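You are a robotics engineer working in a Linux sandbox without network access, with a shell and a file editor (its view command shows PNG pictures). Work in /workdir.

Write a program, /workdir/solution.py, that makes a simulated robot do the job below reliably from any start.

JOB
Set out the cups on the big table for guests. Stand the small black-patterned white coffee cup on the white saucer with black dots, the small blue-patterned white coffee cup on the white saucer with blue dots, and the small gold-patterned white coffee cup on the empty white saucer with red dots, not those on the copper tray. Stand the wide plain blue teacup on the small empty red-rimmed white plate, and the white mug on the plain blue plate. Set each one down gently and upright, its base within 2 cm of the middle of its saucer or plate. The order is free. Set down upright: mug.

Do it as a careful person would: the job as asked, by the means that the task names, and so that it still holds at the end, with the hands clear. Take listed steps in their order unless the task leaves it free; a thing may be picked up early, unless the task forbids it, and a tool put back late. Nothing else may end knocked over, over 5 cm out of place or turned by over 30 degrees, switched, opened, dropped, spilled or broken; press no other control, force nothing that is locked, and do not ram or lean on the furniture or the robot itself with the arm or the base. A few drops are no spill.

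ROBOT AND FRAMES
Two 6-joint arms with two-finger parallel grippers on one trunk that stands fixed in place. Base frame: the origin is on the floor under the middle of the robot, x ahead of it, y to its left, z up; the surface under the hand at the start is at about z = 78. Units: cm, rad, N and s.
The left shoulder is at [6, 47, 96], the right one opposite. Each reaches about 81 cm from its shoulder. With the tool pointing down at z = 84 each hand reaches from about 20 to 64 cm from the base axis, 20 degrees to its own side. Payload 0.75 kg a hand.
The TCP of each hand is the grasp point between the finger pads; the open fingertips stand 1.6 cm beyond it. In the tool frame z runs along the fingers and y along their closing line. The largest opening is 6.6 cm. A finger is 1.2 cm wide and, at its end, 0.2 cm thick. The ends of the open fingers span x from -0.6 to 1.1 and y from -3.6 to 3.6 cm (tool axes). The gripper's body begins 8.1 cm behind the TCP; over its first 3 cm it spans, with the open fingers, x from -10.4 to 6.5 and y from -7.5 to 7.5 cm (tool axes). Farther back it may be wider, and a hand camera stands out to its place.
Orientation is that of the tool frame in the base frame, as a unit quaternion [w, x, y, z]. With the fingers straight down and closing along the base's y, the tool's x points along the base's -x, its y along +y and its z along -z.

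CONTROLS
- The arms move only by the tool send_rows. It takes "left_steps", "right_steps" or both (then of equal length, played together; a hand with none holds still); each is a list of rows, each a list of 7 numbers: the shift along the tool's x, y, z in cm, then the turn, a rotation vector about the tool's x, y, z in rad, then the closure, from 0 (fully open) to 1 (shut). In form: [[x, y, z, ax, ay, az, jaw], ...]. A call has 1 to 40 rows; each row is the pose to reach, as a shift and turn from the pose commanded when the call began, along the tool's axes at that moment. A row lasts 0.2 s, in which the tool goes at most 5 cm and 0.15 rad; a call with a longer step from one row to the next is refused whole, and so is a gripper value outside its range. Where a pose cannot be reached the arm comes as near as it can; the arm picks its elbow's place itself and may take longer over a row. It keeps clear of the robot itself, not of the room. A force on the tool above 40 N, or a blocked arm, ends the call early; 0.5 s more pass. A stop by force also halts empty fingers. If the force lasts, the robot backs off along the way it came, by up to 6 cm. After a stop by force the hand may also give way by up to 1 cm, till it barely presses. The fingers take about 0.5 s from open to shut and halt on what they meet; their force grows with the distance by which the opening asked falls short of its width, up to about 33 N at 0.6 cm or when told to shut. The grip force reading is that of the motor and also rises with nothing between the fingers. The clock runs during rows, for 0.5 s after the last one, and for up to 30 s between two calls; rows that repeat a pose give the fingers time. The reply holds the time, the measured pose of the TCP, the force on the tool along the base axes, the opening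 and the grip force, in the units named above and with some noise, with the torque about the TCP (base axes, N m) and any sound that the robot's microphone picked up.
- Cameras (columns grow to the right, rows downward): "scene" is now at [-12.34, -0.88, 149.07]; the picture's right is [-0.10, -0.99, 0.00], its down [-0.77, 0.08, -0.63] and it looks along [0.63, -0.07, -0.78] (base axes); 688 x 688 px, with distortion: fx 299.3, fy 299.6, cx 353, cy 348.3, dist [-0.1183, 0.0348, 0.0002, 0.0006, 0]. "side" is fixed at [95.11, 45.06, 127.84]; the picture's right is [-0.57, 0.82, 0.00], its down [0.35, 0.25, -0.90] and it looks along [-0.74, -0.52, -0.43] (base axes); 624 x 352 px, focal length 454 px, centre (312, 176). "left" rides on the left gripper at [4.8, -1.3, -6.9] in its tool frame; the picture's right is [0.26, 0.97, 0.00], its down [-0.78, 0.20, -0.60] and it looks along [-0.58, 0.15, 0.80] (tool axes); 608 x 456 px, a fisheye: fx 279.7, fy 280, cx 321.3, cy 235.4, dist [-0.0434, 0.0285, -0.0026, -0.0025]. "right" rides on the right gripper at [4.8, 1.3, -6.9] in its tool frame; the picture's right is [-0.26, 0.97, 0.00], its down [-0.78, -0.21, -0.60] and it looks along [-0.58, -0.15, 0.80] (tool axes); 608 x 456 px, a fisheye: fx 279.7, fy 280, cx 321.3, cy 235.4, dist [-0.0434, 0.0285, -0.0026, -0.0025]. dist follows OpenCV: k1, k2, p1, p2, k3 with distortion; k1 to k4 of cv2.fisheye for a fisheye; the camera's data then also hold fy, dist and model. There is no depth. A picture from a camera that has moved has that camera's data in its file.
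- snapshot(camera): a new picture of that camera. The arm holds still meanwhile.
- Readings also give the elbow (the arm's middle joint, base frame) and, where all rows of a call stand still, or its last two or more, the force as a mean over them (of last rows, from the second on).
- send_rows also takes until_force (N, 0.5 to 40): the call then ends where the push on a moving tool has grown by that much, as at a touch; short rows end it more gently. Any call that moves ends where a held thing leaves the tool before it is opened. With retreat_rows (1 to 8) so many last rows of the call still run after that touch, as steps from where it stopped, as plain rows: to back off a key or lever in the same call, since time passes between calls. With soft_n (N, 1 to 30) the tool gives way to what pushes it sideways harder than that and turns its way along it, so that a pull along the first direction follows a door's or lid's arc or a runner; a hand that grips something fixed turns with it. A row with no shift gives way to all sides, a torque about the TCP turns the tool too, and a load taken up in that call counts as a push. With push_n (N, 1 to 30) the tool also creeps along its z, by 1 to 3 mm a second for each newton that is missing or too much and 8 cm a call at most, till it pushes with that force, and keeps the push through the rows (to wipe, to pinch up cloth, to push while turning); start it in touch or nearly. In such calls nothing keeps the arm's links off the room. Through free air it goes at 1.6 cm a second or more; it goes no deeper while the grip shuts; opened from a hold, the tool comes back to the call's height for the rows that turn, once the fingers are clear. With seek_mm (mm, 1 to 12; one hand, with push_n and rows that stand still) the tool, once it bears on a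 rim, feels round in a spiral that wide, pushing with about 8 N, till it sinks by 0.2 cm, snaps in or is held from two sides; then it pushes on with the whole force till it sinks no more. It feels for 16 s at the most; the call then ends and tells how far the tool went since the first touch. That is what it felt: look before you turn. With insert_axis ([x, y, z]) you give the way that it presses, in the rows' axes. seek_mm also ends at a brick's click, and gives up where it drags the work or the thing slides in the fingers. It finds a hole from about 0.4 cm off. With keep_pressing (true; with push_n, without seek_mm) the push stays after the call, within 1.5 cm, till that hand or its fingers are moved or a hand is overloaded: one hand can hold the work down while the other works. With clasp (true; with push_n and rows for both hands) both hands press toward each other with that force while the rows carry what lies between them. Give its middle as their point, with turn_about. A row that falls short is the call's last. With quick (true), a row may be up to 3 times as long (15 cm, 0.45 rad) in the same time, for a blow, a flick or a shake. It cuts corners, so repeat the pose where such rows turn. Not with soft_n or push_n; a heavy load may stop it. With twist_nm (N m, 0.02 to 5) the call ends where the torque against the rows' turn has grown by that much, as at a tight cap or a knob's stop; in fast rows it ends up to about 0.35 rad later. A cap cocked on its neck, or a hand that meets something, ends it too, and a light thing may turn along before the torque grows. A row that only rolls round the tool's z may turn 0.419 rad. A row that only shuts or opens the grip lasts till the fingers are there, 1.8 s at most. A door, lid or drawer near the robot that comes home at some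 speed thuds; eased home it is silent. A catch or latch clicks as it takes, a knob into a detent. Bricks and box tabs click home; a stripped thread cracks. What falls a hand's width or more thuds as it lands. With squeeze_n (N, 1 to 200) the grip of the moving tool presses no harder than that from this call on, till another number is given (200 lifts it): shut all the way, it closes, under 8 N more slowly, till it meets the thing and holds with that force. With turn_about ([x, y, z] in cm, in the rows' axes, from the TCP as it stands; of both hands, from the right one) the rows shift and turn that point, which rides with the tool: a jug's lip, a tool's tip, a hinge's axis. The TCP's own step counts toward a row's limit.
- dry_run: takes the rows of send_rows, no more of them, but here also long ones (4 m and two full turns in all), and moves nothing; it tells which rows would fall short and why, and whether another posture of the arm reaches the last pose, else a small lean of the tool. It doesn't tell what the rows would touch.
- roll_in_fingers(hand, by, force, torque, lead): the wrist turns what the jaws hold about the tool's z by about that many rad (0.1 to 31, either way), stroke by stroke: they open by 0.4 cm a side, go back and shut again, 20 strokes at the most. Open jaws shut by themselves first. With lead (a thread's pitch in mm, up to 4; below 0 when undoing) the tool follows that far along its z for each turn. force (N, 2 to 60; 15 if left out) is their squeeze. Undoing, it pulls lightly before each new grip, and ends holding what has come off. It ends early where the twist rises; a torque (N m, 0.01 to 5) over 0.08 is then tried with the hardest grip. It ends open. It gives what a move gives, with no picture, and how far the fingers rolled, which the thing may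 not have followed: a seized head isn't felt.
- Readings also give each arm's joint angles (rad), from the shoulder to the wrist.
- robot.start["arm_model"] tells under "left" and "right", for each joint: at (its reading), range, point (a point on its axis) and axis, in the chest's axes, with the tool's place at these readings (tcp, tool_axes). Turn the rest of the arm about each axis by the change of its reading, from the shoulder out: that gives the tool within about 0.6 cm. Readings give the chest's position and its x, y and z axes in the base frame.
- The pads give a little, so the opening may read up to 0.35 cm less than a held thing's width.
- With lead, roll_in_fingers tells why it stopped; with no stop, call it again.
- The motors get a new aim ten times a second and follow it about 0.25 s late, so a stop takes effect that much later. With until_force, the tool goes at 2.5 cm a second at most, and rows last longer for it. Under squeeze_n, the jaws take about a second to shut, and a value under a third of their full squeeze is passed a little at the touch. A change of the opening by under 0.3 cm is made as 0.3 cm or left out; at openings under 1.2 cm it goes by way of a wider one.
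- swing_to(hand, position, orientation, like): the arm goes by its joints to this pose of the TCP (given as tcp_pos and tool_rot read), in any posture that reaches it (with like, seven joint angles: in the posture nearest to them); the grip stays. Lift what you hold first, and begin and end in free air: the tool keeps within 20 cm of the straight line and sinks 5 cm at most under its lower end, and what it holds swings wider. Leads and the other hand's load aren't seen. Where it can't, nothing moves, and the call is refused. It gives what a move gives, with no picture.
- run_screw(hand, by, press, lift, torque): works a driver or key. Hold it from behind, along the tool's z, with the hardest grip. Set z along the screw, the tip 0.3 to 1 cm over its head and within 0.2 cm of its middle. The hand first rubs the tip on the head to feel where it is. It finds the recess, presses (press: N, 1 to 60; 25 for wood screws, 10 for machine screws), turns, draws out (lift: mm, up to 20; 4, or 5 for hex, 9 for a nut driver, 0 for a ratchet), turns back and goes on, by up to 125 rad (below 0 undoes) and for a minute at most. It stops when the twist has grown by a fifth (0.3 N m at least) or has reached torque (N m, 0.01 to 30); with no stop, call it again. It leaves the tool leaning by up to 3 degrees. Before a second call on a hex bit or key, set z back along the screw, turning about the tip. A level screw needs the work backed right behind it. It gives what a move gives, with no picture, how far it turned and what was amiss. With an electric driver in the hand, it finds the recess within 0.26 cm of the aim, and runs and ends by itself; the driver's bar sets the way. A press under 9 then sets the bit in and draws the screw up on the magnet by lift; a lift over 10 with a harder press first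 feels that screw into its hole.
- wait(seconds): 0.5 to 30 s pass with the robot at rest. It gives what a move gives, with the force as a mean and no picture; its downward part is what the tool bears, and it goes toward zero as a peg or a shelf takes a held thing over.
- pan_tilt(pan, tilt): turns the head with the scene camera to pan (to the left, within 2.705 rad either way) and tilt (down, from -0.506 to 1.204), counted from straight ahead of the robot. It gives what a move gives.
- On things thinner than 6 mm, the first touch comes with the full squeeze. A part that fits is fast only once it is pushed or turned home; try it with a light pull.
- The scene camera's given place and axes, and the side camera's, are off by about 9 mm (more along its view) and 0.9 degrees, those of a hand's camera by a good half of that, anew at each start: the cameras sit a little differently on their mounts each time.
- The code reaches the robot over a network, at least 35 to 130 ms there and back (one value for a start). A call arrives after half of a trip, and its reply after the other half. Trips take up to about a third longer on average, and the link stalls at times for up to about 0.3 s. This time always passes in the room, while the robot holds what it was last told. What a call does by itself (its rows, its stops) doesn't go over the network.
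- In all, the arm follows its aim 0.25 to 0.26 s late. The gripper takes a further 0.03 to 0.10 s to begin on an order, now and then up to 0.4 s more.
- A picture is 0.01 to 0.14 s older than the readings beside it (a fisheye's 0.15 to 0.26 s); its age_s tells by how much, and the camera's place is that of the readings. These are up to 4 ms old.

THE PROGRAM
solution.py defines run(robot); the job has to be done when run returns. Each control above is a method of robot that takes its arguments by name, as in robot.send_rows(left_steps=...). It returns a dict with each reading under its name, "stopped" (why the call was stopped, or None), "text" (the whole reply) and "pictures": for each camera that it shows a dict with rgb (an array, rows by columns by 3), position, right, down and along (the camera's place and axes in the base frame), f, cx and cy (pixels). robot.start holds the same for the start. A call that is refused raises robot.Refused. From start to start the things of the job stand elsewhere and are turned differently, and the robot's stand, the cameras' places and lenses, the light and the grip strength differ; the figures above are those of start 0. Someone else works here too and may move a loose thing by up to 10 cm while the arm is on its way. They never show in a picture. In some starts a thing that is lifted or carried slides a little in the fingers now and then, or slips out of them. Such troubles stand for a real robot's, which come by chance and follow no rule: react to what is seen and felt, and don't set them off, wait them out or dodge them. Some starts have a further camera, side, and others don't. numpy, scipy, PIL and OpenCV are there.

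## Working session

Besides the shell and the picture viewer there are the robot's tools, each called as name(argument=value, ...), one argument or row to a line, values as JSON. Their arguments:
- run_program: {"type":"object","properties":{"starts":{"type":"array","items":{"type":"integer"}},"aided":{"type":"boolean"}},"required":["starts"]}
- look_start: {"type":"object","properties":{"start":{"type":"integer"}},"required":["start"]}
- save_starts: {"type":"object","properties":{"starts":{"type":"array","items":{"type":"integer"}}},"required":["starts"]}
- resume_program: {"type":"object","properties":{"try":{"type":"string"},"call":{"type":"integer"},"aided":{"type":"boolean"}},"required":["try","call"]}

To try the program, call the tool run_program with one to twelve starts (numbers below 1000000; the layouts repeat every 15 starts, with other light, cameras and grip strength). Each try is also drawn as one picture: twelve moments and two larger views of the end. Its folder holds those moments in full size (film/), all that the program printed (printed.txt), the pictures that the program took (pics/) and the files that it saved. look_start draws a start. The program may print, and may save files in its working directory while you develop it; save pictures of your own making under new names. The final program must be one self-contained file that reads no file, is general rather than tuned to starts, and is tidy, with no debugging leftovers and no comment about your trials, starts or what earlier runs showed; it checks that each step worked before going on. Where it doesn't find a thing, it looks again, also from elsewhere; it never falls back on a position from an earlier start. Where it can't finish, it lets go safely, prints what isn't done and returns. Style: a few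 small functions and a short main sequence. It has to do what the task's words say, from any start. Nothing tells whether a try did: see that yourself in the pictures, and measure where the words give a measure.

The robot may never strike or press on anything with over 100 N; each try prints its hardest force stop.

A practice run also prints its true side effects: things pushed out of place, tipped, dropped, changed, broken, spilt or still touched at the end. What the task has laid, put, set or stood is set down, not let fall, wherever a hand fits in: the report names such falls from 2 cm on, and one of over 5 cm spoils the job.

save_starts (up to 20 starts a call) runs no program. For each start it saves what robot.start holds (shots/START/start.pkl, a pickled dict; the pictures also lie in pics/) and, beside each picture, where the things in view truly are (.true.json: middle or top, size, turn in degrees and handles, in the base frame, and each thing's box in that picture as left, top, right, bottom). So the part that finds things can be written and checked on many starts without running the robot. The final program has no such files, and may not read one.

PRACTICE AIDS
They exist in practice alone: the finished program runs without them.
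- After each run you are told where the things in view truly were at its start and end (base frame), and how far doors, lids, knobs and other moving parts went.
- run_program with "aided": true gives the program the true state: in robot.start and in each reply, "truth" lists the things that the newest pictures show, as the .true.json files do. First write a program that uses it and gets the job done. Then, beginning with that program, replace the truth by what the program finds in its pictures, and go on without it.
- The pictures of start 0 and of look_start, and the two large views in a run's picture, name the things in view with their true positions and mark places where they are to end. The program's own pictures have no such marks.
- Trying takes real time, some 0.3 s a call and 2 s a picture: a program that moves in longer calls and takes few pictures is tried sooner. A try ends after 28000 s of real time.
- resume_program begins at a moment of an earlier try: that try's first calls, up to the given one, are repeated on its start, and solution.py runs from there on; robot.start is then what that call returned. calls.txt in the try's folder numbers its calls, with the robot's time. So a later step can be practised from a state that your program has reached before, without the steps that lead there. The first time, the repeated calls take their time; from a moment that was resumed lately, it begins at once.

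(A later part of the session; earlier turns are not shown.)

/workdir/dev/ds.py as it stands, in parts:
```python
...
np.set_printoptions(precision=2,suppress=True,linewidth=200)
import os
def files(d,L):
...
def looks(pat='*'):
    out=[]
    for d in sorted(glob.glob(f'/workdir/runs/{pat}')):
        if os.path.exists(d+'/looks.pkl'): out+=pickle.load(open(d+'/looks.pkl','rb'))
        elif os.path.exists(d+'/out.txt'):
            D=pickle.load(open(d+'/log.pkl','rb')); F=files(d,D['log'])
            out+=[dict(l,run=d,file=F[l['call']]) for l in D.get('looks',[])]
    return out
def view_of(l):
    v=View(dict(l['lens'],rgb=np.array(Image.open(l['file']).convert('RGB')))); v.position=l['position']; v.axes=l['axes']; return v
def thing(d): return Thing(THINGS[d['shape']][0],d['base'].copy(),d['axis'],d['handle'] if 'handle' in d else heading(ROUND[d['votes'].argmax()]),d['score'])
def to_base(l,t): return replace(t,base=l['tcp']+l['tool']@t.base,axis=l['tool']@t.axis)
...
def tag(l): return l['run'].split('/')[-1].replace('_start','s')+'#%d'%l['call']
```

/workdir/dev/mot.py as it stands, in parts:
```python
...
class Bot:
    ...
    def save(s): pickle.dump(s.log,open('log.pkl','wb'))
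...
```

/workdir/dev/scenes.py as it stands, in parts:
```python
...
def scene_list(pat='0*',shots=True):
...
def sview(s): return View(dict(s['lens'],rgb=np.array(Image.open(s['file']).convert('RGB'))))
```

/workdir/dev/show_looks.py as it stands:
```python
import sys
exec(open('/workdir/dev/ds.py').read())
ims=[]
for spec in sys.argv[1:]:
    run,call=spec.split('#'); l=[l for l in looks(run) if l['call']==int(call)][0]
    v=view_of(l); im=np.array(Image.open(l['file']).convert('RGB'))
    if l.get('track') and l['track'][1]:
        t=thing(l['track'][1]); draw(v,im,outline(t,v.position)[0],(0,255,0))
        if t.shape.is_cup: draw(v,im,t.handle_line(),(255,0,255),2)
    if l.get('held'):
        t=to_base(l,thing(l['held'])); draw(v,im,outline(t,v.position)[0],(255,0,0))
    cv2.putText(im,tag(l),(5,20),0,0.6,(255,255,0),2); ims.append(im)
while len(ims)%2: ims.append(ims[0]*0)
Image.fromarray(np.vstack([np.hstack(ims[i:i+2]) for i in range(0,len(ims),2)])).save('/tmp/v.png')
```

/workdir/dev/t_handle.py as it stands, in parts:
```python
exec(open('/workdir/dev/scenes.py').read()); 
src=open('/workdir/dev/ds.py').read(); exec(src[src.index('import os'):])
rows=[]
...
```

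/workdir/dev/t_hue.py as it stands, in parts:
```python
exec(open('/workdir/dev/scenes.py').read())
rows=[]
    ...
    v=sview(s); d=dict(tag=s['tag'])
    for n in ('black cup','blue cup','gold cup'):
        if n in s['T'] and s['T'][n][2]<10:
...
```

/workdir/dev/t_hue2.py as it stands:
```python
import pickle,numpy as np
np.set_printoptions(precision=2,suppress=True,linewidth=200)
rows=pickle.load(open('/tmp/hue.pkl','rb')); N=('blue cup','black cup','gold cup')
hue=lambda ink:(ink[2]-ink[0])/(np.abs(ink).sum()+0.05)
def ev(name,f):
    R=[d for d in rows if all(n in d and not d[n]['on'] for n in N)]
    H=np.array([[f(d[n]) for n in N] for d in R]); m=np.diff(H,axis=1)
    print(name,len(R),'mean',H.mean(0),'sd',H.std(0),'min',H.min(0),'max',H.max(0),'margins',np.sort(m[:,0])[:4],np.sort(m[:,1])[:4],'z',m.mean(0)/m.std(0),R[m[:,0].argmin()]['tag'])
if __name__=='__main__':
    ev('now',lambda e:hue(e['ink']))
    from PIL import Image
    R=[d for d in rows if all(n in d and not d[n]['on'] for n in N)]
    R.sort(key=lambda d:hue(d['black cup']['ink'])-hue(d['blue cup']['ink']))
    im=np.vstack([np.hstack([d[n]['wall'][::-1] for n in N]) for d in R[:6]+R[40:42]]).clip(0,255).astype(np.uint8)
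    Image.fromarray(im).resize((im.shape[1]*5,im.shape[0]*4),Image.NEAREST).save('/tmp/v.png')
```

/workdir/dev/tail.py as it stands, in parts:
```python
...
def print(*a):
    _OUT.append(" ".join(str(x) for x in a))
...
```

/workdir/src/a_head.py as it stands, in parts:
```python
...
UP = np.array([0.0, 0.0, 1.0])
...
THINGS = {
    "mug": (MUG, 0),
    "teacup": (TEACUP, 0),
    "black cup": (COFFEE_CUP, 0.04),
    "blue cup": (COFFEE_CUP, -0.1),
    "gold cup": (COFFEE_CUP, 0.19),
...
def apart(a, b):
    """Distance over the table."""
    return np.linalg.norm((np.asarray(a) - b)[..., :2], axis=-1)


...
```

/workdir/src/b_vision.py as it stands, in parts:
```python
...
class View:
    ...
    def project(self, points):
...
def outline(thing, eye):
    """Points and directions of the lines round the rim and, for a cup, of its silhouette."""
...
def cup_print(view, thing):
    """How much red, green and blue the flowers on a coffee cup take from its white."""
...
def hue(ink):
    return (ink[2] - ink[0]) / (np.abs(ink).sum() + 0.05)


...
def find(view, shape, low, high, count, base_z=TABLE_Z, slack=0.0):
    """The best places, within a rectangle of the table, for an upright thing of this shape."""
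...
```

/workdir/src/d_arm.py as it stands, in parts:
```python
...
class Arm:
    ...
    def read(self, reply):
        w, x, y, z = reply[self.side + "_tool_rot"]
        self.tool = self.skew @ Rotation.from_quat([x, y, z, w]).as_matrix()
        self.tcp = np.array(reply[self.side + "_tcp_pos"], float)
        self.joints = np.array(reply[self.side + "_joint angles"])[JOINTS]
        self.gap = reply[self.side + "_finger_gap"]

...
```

View /tmp/v.png

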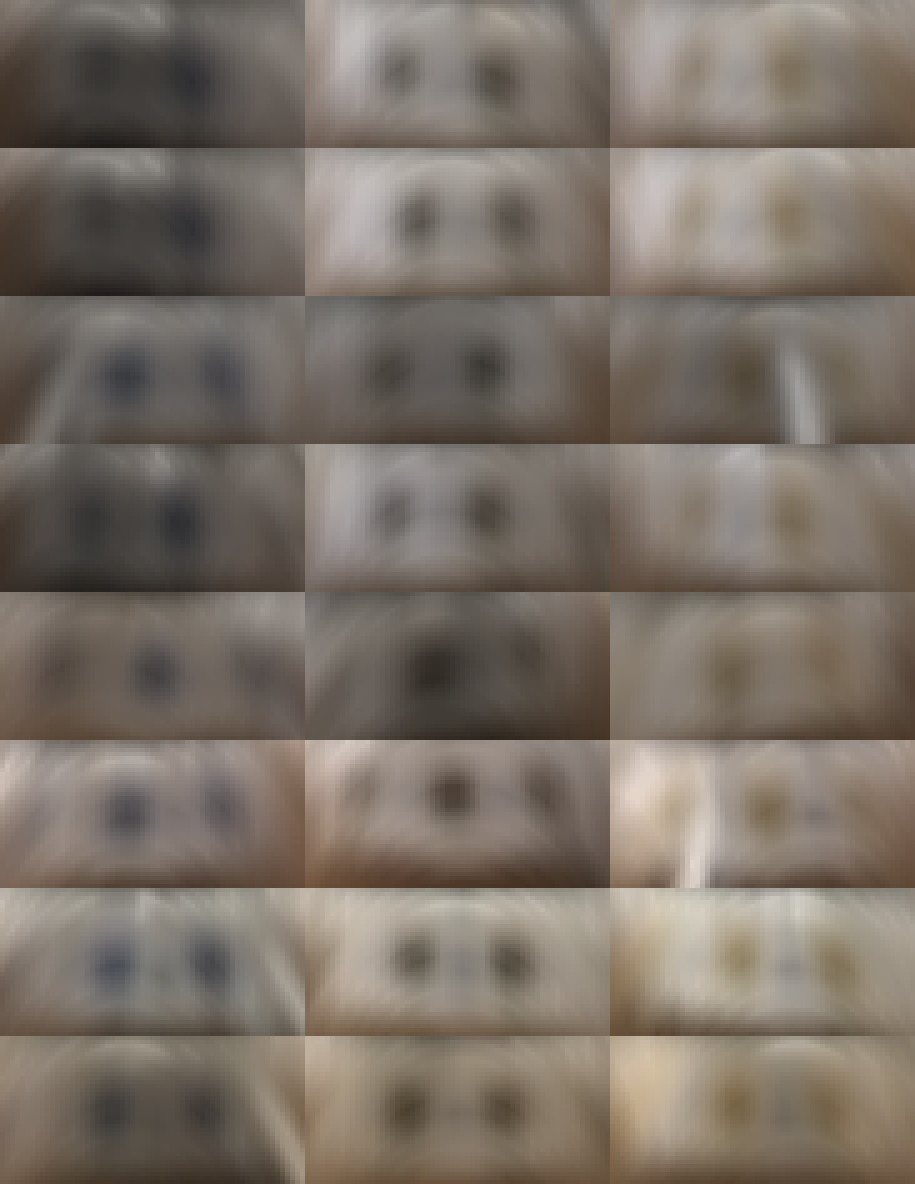

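```bash
cd /workdir && cat > dev/t_hue3.py <<'E'
exec(open('/workdir/dev/scenes.py').read()); 
src=open('/workdir/dev/ds.py').read(); exec(src[src.index('import os'):])
N=('blue cup','black cup','gold cup')
from collections import defaultdict
H=defaultdict(list); ims=[]
for l in looks():
    if 'name' not in l: continue
    if l['name'] not in N: continue
    if l.get('held'): t=to_base(l,thing(l['held'])); kind='held'
    elif l.get('track') and l['track'][1]: t=thing(l['track'][1]); kind='high' if l['tcp'][2]>89 else 'low'
    else: continue
    if apart(t.base,l['truth'][l['name']][0])>3: continue
    v=view_of(l); ink=cup_print(v,t); H[kind,l['name']].append((hue(ink),ink.sum(),apart(v.position,t.base),tag(l)))
for k in sorted(H):
    h=np.array([x[:3] for x in H[k]]); print(k,len(h),'hue',np.percentile(h[:,0],[0,10,50,90,100]),'ink',np.percentile(h[:,1],[0,10,50]),'dist',np.percentile(h[:,2],[0,50]))
E
export OMP_NUM_THREADS=1 OPENBLAS_NUM_THREADS=1; python3 dev/t_hue3.py; python3 - <<'E'
import glob
from PIL import Image
fs=[sorted(glob.glob(f'/workdir/runs/010_start{s}/pics/*{h}.png'))[1] for s in (9,11) for h in ('left','right')]
W=Image.new('RGB',(1216,912))
for i,f in enumerate(fs): W.paste(Image.open(f),(608*(i%2),456*(i//2)))
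W.save('/tmp/v.png')
E
```

```text
('held', 'black cup') 41 hue [-0.19 -0.07  0.04  0.13  0.27] ink [0.03 0.21 1.38] dist [3.97 7.47]
('held', 'blue cup') 45 hue [-0.6  -0.4  -0.31  0.22  0.35] ink [0.11 0.2  1.06] dist [4.27 7.9 ]
('held', 'gold cup') 49 hue [-0.29 -0.05  0.32  0.47  0.54] ink [0.24 0.45 1.13] dist [5.1  7.62]
('high', 'black cup') 19 hue [-0.01  0.02  0.11  0.16  0.17] ink [0.35 0.45 1.31] dist [6.12 7.2 ]
('high', 'blue cup') 20 hue [-0.46 -0.3  -0.2  -0.02  0.07] ink [0.1  0.17 1.03] dist [4.23 8.07]
('high', 'gold cup') 25 hue [-0.    0.14  0.37  0.43  0.61] ink [0.09 0.2  0.78] dist [5.21 7.81]
('low', 'black cup') 8 hue [0.05 0.08 0.1  0.12 0.16] ink [1.46 1.59 2.35] dist [6.08 7.56]
('low', 'blue cup') 9 hue [-0.49 -0.35 -0.3  -0.26 -0.23] ink [0.16 0.92 1.97] dist [4.81 8.39]
('low', 'gold cup') 12 hue [0.28 0.32 0.42 0.5  0.56] ink [0.4  0.45 1.11] dist [5.13 7.7 ]
```

View /tmp/v.png

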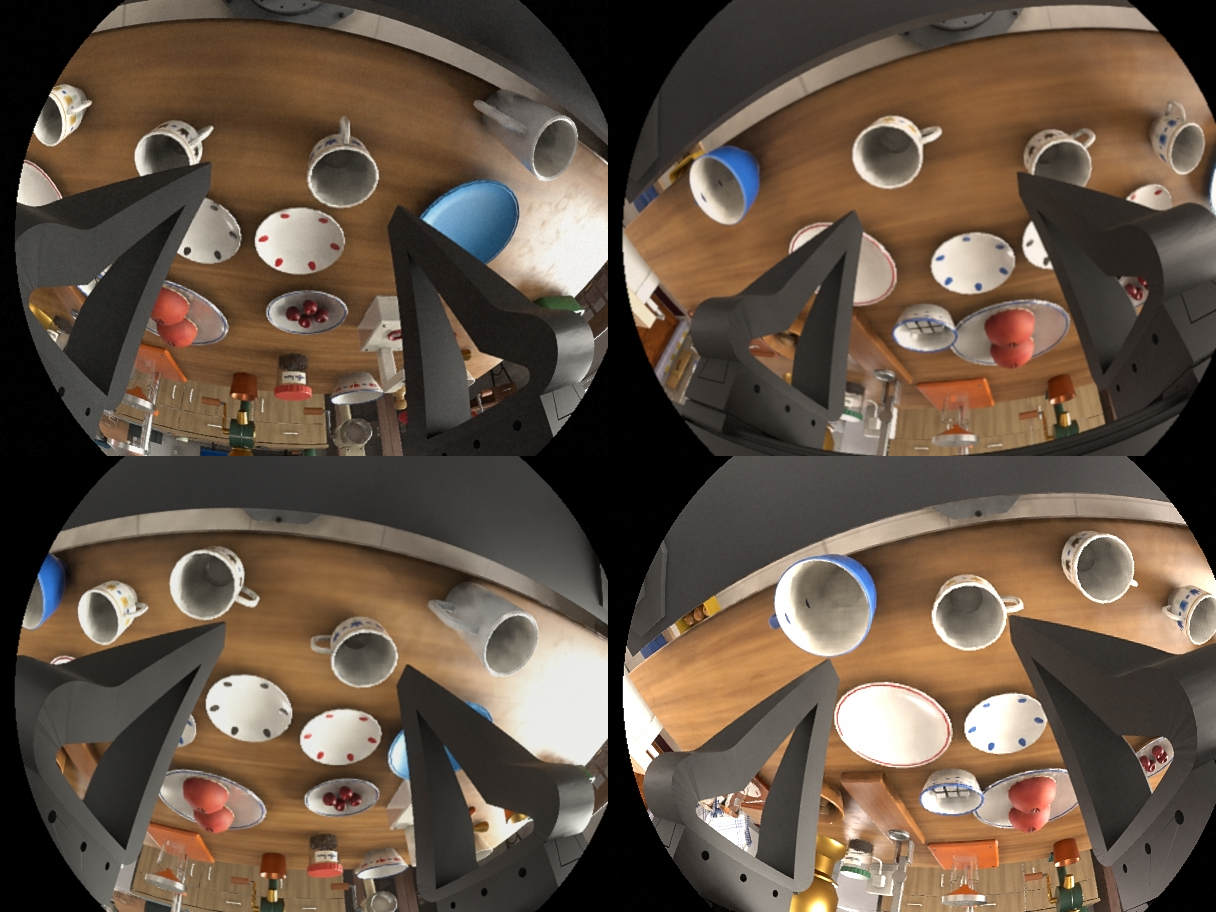

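```bash
cd /workdir && cat > dev/t_hue4.py <<'E'
import sys; sys.path.insert(0,'/workdir/dev')
from t_hue2 import *
import cv2
from scipy.ndimage import gaussian_filter,grey_closing
zs=np.arange(1.6,5.3,0.1); an=np.linspace(-1.2,1.2,61)
def win(z0,z1,a): return np.ix_((zs>=z0-1e-6)&(zs<=z1+1e-6),np.abs(an)<=a+1e-6)
def regress(z0,z1,a,s,p):
    def f(e):
        w=np.log(e['wall'][win(z0,z1,a)]+5); hp=gaussian_filter(w,(s*0.6,s,0),mode='nearest')-w
        d=np.maximum(hp.sum(2),0)**p
        return hue((hp*d[...,None]).sum((0,1))/d.sum())
    return f
def flank(z0,z1,a,k,n):
    def f(e):
        w=np.log(e['wall'][win(z0,z1,1.2)].mean(0)+5)
        ink=(np.roll(w,k,0)+np.roll(w,-k,0))/2-w; s=(np.minimum(np.roll(w,k,0),np.roll(w,-k,0))-w).sum(1)
        ok=np.abs(an)<=a; ink,s=ink[ok],s[ok]
        return hue(ink[np.argsort(-s)[:n]].mean(0))
    return f
def vert(zm,h,a,n,k=0):
    def f(e):
        W=np.log(e['wall']+5); i=int(round((zm-1.6)/0.1)); ok=np.abs(an)<=a
        mid=W[i-2:i+3].mean(0); sides=[W[i-h],W[i+h]]+([np.roll(mid,k,0),np.roll(mid,-k,0)] if k else [])
        ink=(np.mean(sides,0)-mid)[ok]; s=(np.min(sides,0)-mid).sum(1)[ok]
        return hue(ink[np.argsort(-s)[:n]].mean(0))
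    return f
ev('now',lambda e:hue(e['ink']))
for a in (0.7,0.9):
  for s in (4,8):
    for p in (1,2): ev('reg %s'%((a,s,p),),regress(2.4,4.6,a,s,p))
for k in (7,9,11):
  for z in ((3.0,3.8),(3.2,3.6)): ev('flank %s'%((k,z),),flank(*z,0.8,k,7))
for zm in (3.3,3.5):
  for h in (9,11):
    for k in (0,9): ev('vert %s'%((zm,h,k),),vert(zm,h,0.8,8,k))
E
python3 dev/t_hue4.py | cut -c1-230
```

```text
now 79 mean [-0.09  0.05  0.2 ] sd [0.03 0.02 0.04] min [-0.16 -0.    0.11] max [-0.01  0.1   0.3 ] margins [0.04 0.04 0.07 0.07] [0.06 0.08 0.08 0.08] z [3.85 4.1 ] 009s6#4
reg (0.7, 4, 1) 79 mean [-0.08  0.06  0.18] sd [0.02 0.02 0.03] min [-0.13  0.03  0.1 ] max [-0.02  0.1   0.24] margins [0.08 0.08 0.08 0.08] [0.06 0.06 0.07 0.07] z [4.88 4.3 ] shot9
reg (0.7, 4, 2) 79 mean [-0.08  0.06  0.2 ] sd [0.03 0.02 0.03] min [-0.15  0.03  0.12] max [-0.03  0.11  0.27] margins [0.09 0.09 0.09 0.09] [0.07 0.08 0.08 0.09] z [4.79 4.71] 008s0#4
reg (0.7, 8, 1) 79 mean [-0.09  0.05  0.2 ] sd [0.03 0.02 0.04] min [-0.15  0.02  0.09] max [-0.03  0.1   0.29] margins [0.08 0.08 0.09 0.1 ] [0.05 0.06 0.06 0.07] z [4.73 3.42] shot0
reg (0.7, 8, 2) 79 mean [-0.09  0.06  0.21] sd [0.03 0.02 0.04] min [-0.16  0.02  0.11] max [-0.03  0.1   0.32] margins [0.08 0.08 0.1  0.1 ] [0.06 0.07 0.08 0.08] z [4.82 3.92] shot0
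reg (0.9, 4, 1) 79 mean [-0.07  0.06  0.18] sd [0.02 0.01 0.03] min [-0.13  0.03  0.11] max [-0.02  0.1   0.24] margins [0.08 0.08 0.08 0.09] [0.07 0.07 0.08 0.08] z [4.76 4.83] shot9
reg (0.9, 4, 2) 79 mean [-0.08  0.06  0.2 ] sd [0.03 0.02 0.03] min [-0.14  0.03  0.13] max [-0.03  0.11  0.27] margins [0.08 0.09 0.09 0.09] [0.08 0.08 0.09 0.09] z [4.71 5.02] 008s0#4
reg (0.9, 8, 1) 79 mean [-0.08  0.05  0.19] sd [0.02 0.02 0.04] min [-0.14  0.02  0.09] max [-0.03  0.1   0.28] margins [0.07 0.08 0.08 0.09] [0.06 0.07 0.07 0.08] z [4.67 3.87] shot11
reg (0.9, 8, 2) 79 mean [-0.09  0.05  0.21] sd [0.03 0.02 0.04] min [-0.15  0.02  0.11] max [-0.03  0.1   0.3 ] margins [0.08 0.08 0.09 0.1 ] [0.07 0.07 0.08 0.09] z [4.79 4.18] shot0
flank (7, (3.0, 3.8)) 79 mean [-0.09  0.06  0.24] sd [0.02 0.01 0.04] min [-0.15  0.03  0.15] max [-0.03  0.1   0.33] margins [0.09 0.1  0.1  0.1 ] [0.06 0.11 0.11 0.11] z [5.43 4.4 ] 010s9#4
flank (7, (3.2, 3.6)) 79 mean [-0.09  0.06  0.25] sd [0.03 0.02 0.04] min [-0.16  0.04  0.15] max [-0.03  0.11  0.34] margins [0.09 0.1  0.1  0.11] [0.09 0.11 0.11 0.11] z [5.36 4.54] 010s9#4
flank (9, (3.0, 3.8)) 79 mean [-0.09  0.06  0.26] sd [0.03 0.02 0.07] min [-0.17  0.02  0.09] max [-0.03  0.11  0.43] margins [0.08 0.09 0.1  0.1 ] [-0.01  0.09  0.09  0.1 ] z [4.8  2.94] shot0
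flank (9, (3.2, 3.6)) 79 mean [-0.09  0.06  0.26] sd [0.03 0.02 0.07] min [-0.18  0.02  0.09] max [-0.03  0.11  0.44] margins [0.08 0.1  0.1  0.11] [-0.    0.09  0.1   0.11] z [4.67 2.97] shot0
flank (11, (3.0, 3.8)) 79 mean [-0.09  0.06  0.23] sd [0.03 0.02 0.07] min [-0.18  0.02  0.05] max [-0.02  0.1   0.36] margins [0.06 0.09 0.1  0.1 ] [-0.03 -0.03  0.06  0.07] z [4.58 2.59] shot0
flank (11, (3.2, 3.6)) 79 mean [-0.09  0.06  0.24] sd [0.03 0.02 0.07] min [-0.18  0.02  0.06] max [-0.02  0.11  0.37] margins [0.06 0.09 0.1  0.1 ] [-0.03  0.02  0.06  0.07] z [4.56 2.73] shot0
vert (3.3, 9, 0) 79 mean [-0.11  0.03  0.19] sd [0.04 0.04 0.05] min [-0.35 -0.17  0.02] max [-0.04  0.08  0.39] margins [-0.1   0.    0.06  0.08] [0.08 0.09 0.11 0.11] z [2.73 3.8 ] shot5
vert (3.3, 9, 9) 79 mean [-0.1   0.05  0.24] sd [0.03 0.02 0.04] min [-0.16 -0.09  0.14] max [-0.05  0.1   0.36] margins [-0.   0.1  0.1  0.1] [0.12 0.12 0.13 0.13] z [4.25 4.87] shot5
vert (3.3, 11, 0) 79 mean [-0.13  0.02  0.21] sd [0.06 0.06 0.05] min [-0.55 -0.43 -0.  ] max [-0.04  0.08  0.36] margins [-0.35 -0.04  0.07  0.08] [0.1  0.13 0.13 0.13] z [1.75 3.04] shot5
vert (3.3, 11, 9) 79 mean [-0.11  0.05  0.24] sd [0.03 0.02 0.05] min [-0.21 -0.01  0.13] max [-0.06  0.1   0.38] margins [0.07 0.09 0.09 0.1 ] [0.11 0.13 0.13 0.13] z [4.38 4.58] shot5
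vert (3.5, 9, 0) 79 mean [-0.09  0.05  0.2 ] sd [0.03 0.02 0.04] min [-0.17 -0.    0.13] max [-0.03  0.1   0.3 ] margins [0.06 0.07 0.08 0.08] [0.09 0.1  0.11 0.11] z [4.09 4.79] 009s6#4
vert (3.5, 9, 9) 79 mean [-0.1   0.06  0.24] sd [0.03 0.02 0.04] min [-0.16  0.02  0.15] max [-0.04  0.11  0.37] margins [0.09 0.1  0.1  0.1 ] [0.1  0.12 0.12 0.12] z [4.78 4.39] 008s0#4
vert (3.5, 11, 0) 79 mean [-0.1   0.04  0.21] sd [0.03 0.02 0.04] min [-0.18 -0.01  0.13] max [-0.02  0.09  0.33] margins [0.07 0.08 0.08 0.08] [0.09 0.09 0.1  0.1 ] z [4.04 4.41] shot5
vert (3.5, 11, 9) 79 mean [-0.1   0.05  0.24] sd [0.03 0.02 0.05] min [-0.17  0.01  0.15] max [-0.05  0.11  0.38] margins [0.09 0.1  0.11 0.11] [0.1  0.12 0.13 0.13] z [4.77 4.54] 008s0#4
```

```bash
cd /workdir && grep -v "pinch cost\|handle err\|map err" runs/010_start4/out.txt | grep "set #\|survey" | cut -c1-200 | sed -n '3,16p'; python3 dev/show_looks.py 010_start4#195 010_start4#193 >/dev/null; python3 - <<'E'
exec(open('/workdir/dev/scenes.py').read())
ims=[]
for s in scene_list('010_start4',False)[1:8]:
    v=sview(s); T=s['T']; im=np.array(Image.open(s['file']).convert('RGB')); K=6
    big=cv2.resize(im,None,fx=K,fy=K,interpolation=cv2.INTER_CUBIC); e=[]
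    for n in ('mug','blue plate'):
        b=T[n][0]; t=find(v,THINGS[n][0],b-2.5,b+3,2,b[2])[0]; e.append(t.base-b)
        for p in (v.project(outline(t,v.position)[0])+0.5)*K-0.5: cv2.circle(big,(int(p[0]),int(p[1])),1,(255,0,0),-1)
    c=(v.project(T['blue plate'][0][None]+UP*3)[0]*K).astype(int); ims.append(big[c[1]-240:c[1]+240,c[0]-280:c[0]+280]); print(s['tag'],e,T['mug'][0]-T['blue plate'][0])
Image.fromarray(np.hstack([ims[0],ims[2]])).save('/tmp/v.png')
E
```

```text
   set #33 black cup err [ 0.07 -0.3  -0.67] tilt 0/3 true offset [ 0.28 -0.2   0.7 ]
survey #38 missing - | scores [0.58 0.72 0.53 0.57 0.64 0.61 0.59 0.55 0.71 0.66] | set {'black cup': 0.6}
   set #57 mug err [ 0.21 -0.27 -0.05] tilt 0/1 true offset [0.34 0.5  0.8 ]
survey #62 missing - | scores [0.53 0.72 0.55 0.62 0.64 0.5  0.59 0.53 0.71 0.67] | set {'black cup': 0.6, 'mug': 1.3}
   set #81 mug err [ 0.27 -0.24 -0.08] tilt 0/1 true offset [0.15 0.58 0.8 ]
survey #86 missing - | scores [0.53 0.72 0.55 0.62 0.64 0.51 0.59 0.54 0.71 0.67] | set {'black cup': 0.5, 'mug': 1.4}
   set #105 mug err [ 0.21 -0.42 -0.1 ] tilt 0/1 true offset [0.36 0.34 0.8 ]
survey #110 missing - | scores [0.54 0.72 0.55 0.62 0.64 0.48 0.59 0.54 0.72 0.66] | set {'black cup': 0.6, 'mug': 1.7}
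   set #130 mug err [ 0.28 -0.28 -0.05] tilt 0/1 true offset [0.23 0.49 0.8 ]
survey #135 missing - | scores [0.53 0.72 0.55 0.62 0.64 0.49 0.59 0.53 0.71 0.67] | set {'black cup': 0.5, 'mug': 1.4}
   set #154 mug err [ 0.38 -0.28 -0.05] tilt 0/1 true offset [0.2  0.38 0.8 ]
survey #159 missing - | scores [0.54 0.72 0.55 0.62 0.64 0.48 0.59 0.53 0.71 0.67] | set {'black cup': 0.5, 'mug': 1.3}
   set #177 teacup err [ 0.21 -0.04  0.06] tilt 0/2 true offset [0.07 0.3  0.85]
survey #182 missing - | scores [0.54 0.66 0.54 0.62 0.65 0.48 0.42 0.53 0.72 0.67] | set {'black cup': 0.6, 'mug': 1.4, 'teacup': 0.6}
010s4#38 [array([0.58, 1.59, 0.  ]), array([0.69, 1.28, 0.  ])] [-13.3   1.9   0.1]
010s4#62 [array([0.96, 1.75, 0.  ]), array([0.31, 1.25, 0.  ])] [0.22 0.4  0.8 ]
010s4#182 [array([0.88, 1.67, 0.  ]), array([0.18, 1.13, 0.  ])] [0.2  0.38 0.8 ]
010s4#228 [array([0.85, 1.67, 0.  ]), array([-0.03,  1.54,  0.  ])] [ 0.03 -0.01  0.8 ]
010s4#254 [array([0.85, 1.67, 0.  ]), array([-0.03,  1.53,  0.  ])] [ 0.03 -0.01  0.8 ]
010s4#265 [array([0.84, 1.67, 0.  ]), array([-0.02,  1.55,  0.  ])] [ 0.03 -0.01  0.8 ]
010s4#305 [array([0.85, 1.67, 0.  ]), array([-0.02,  1.55,  0.  ])] [ 0.03 -0.01  0.8 ]
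```

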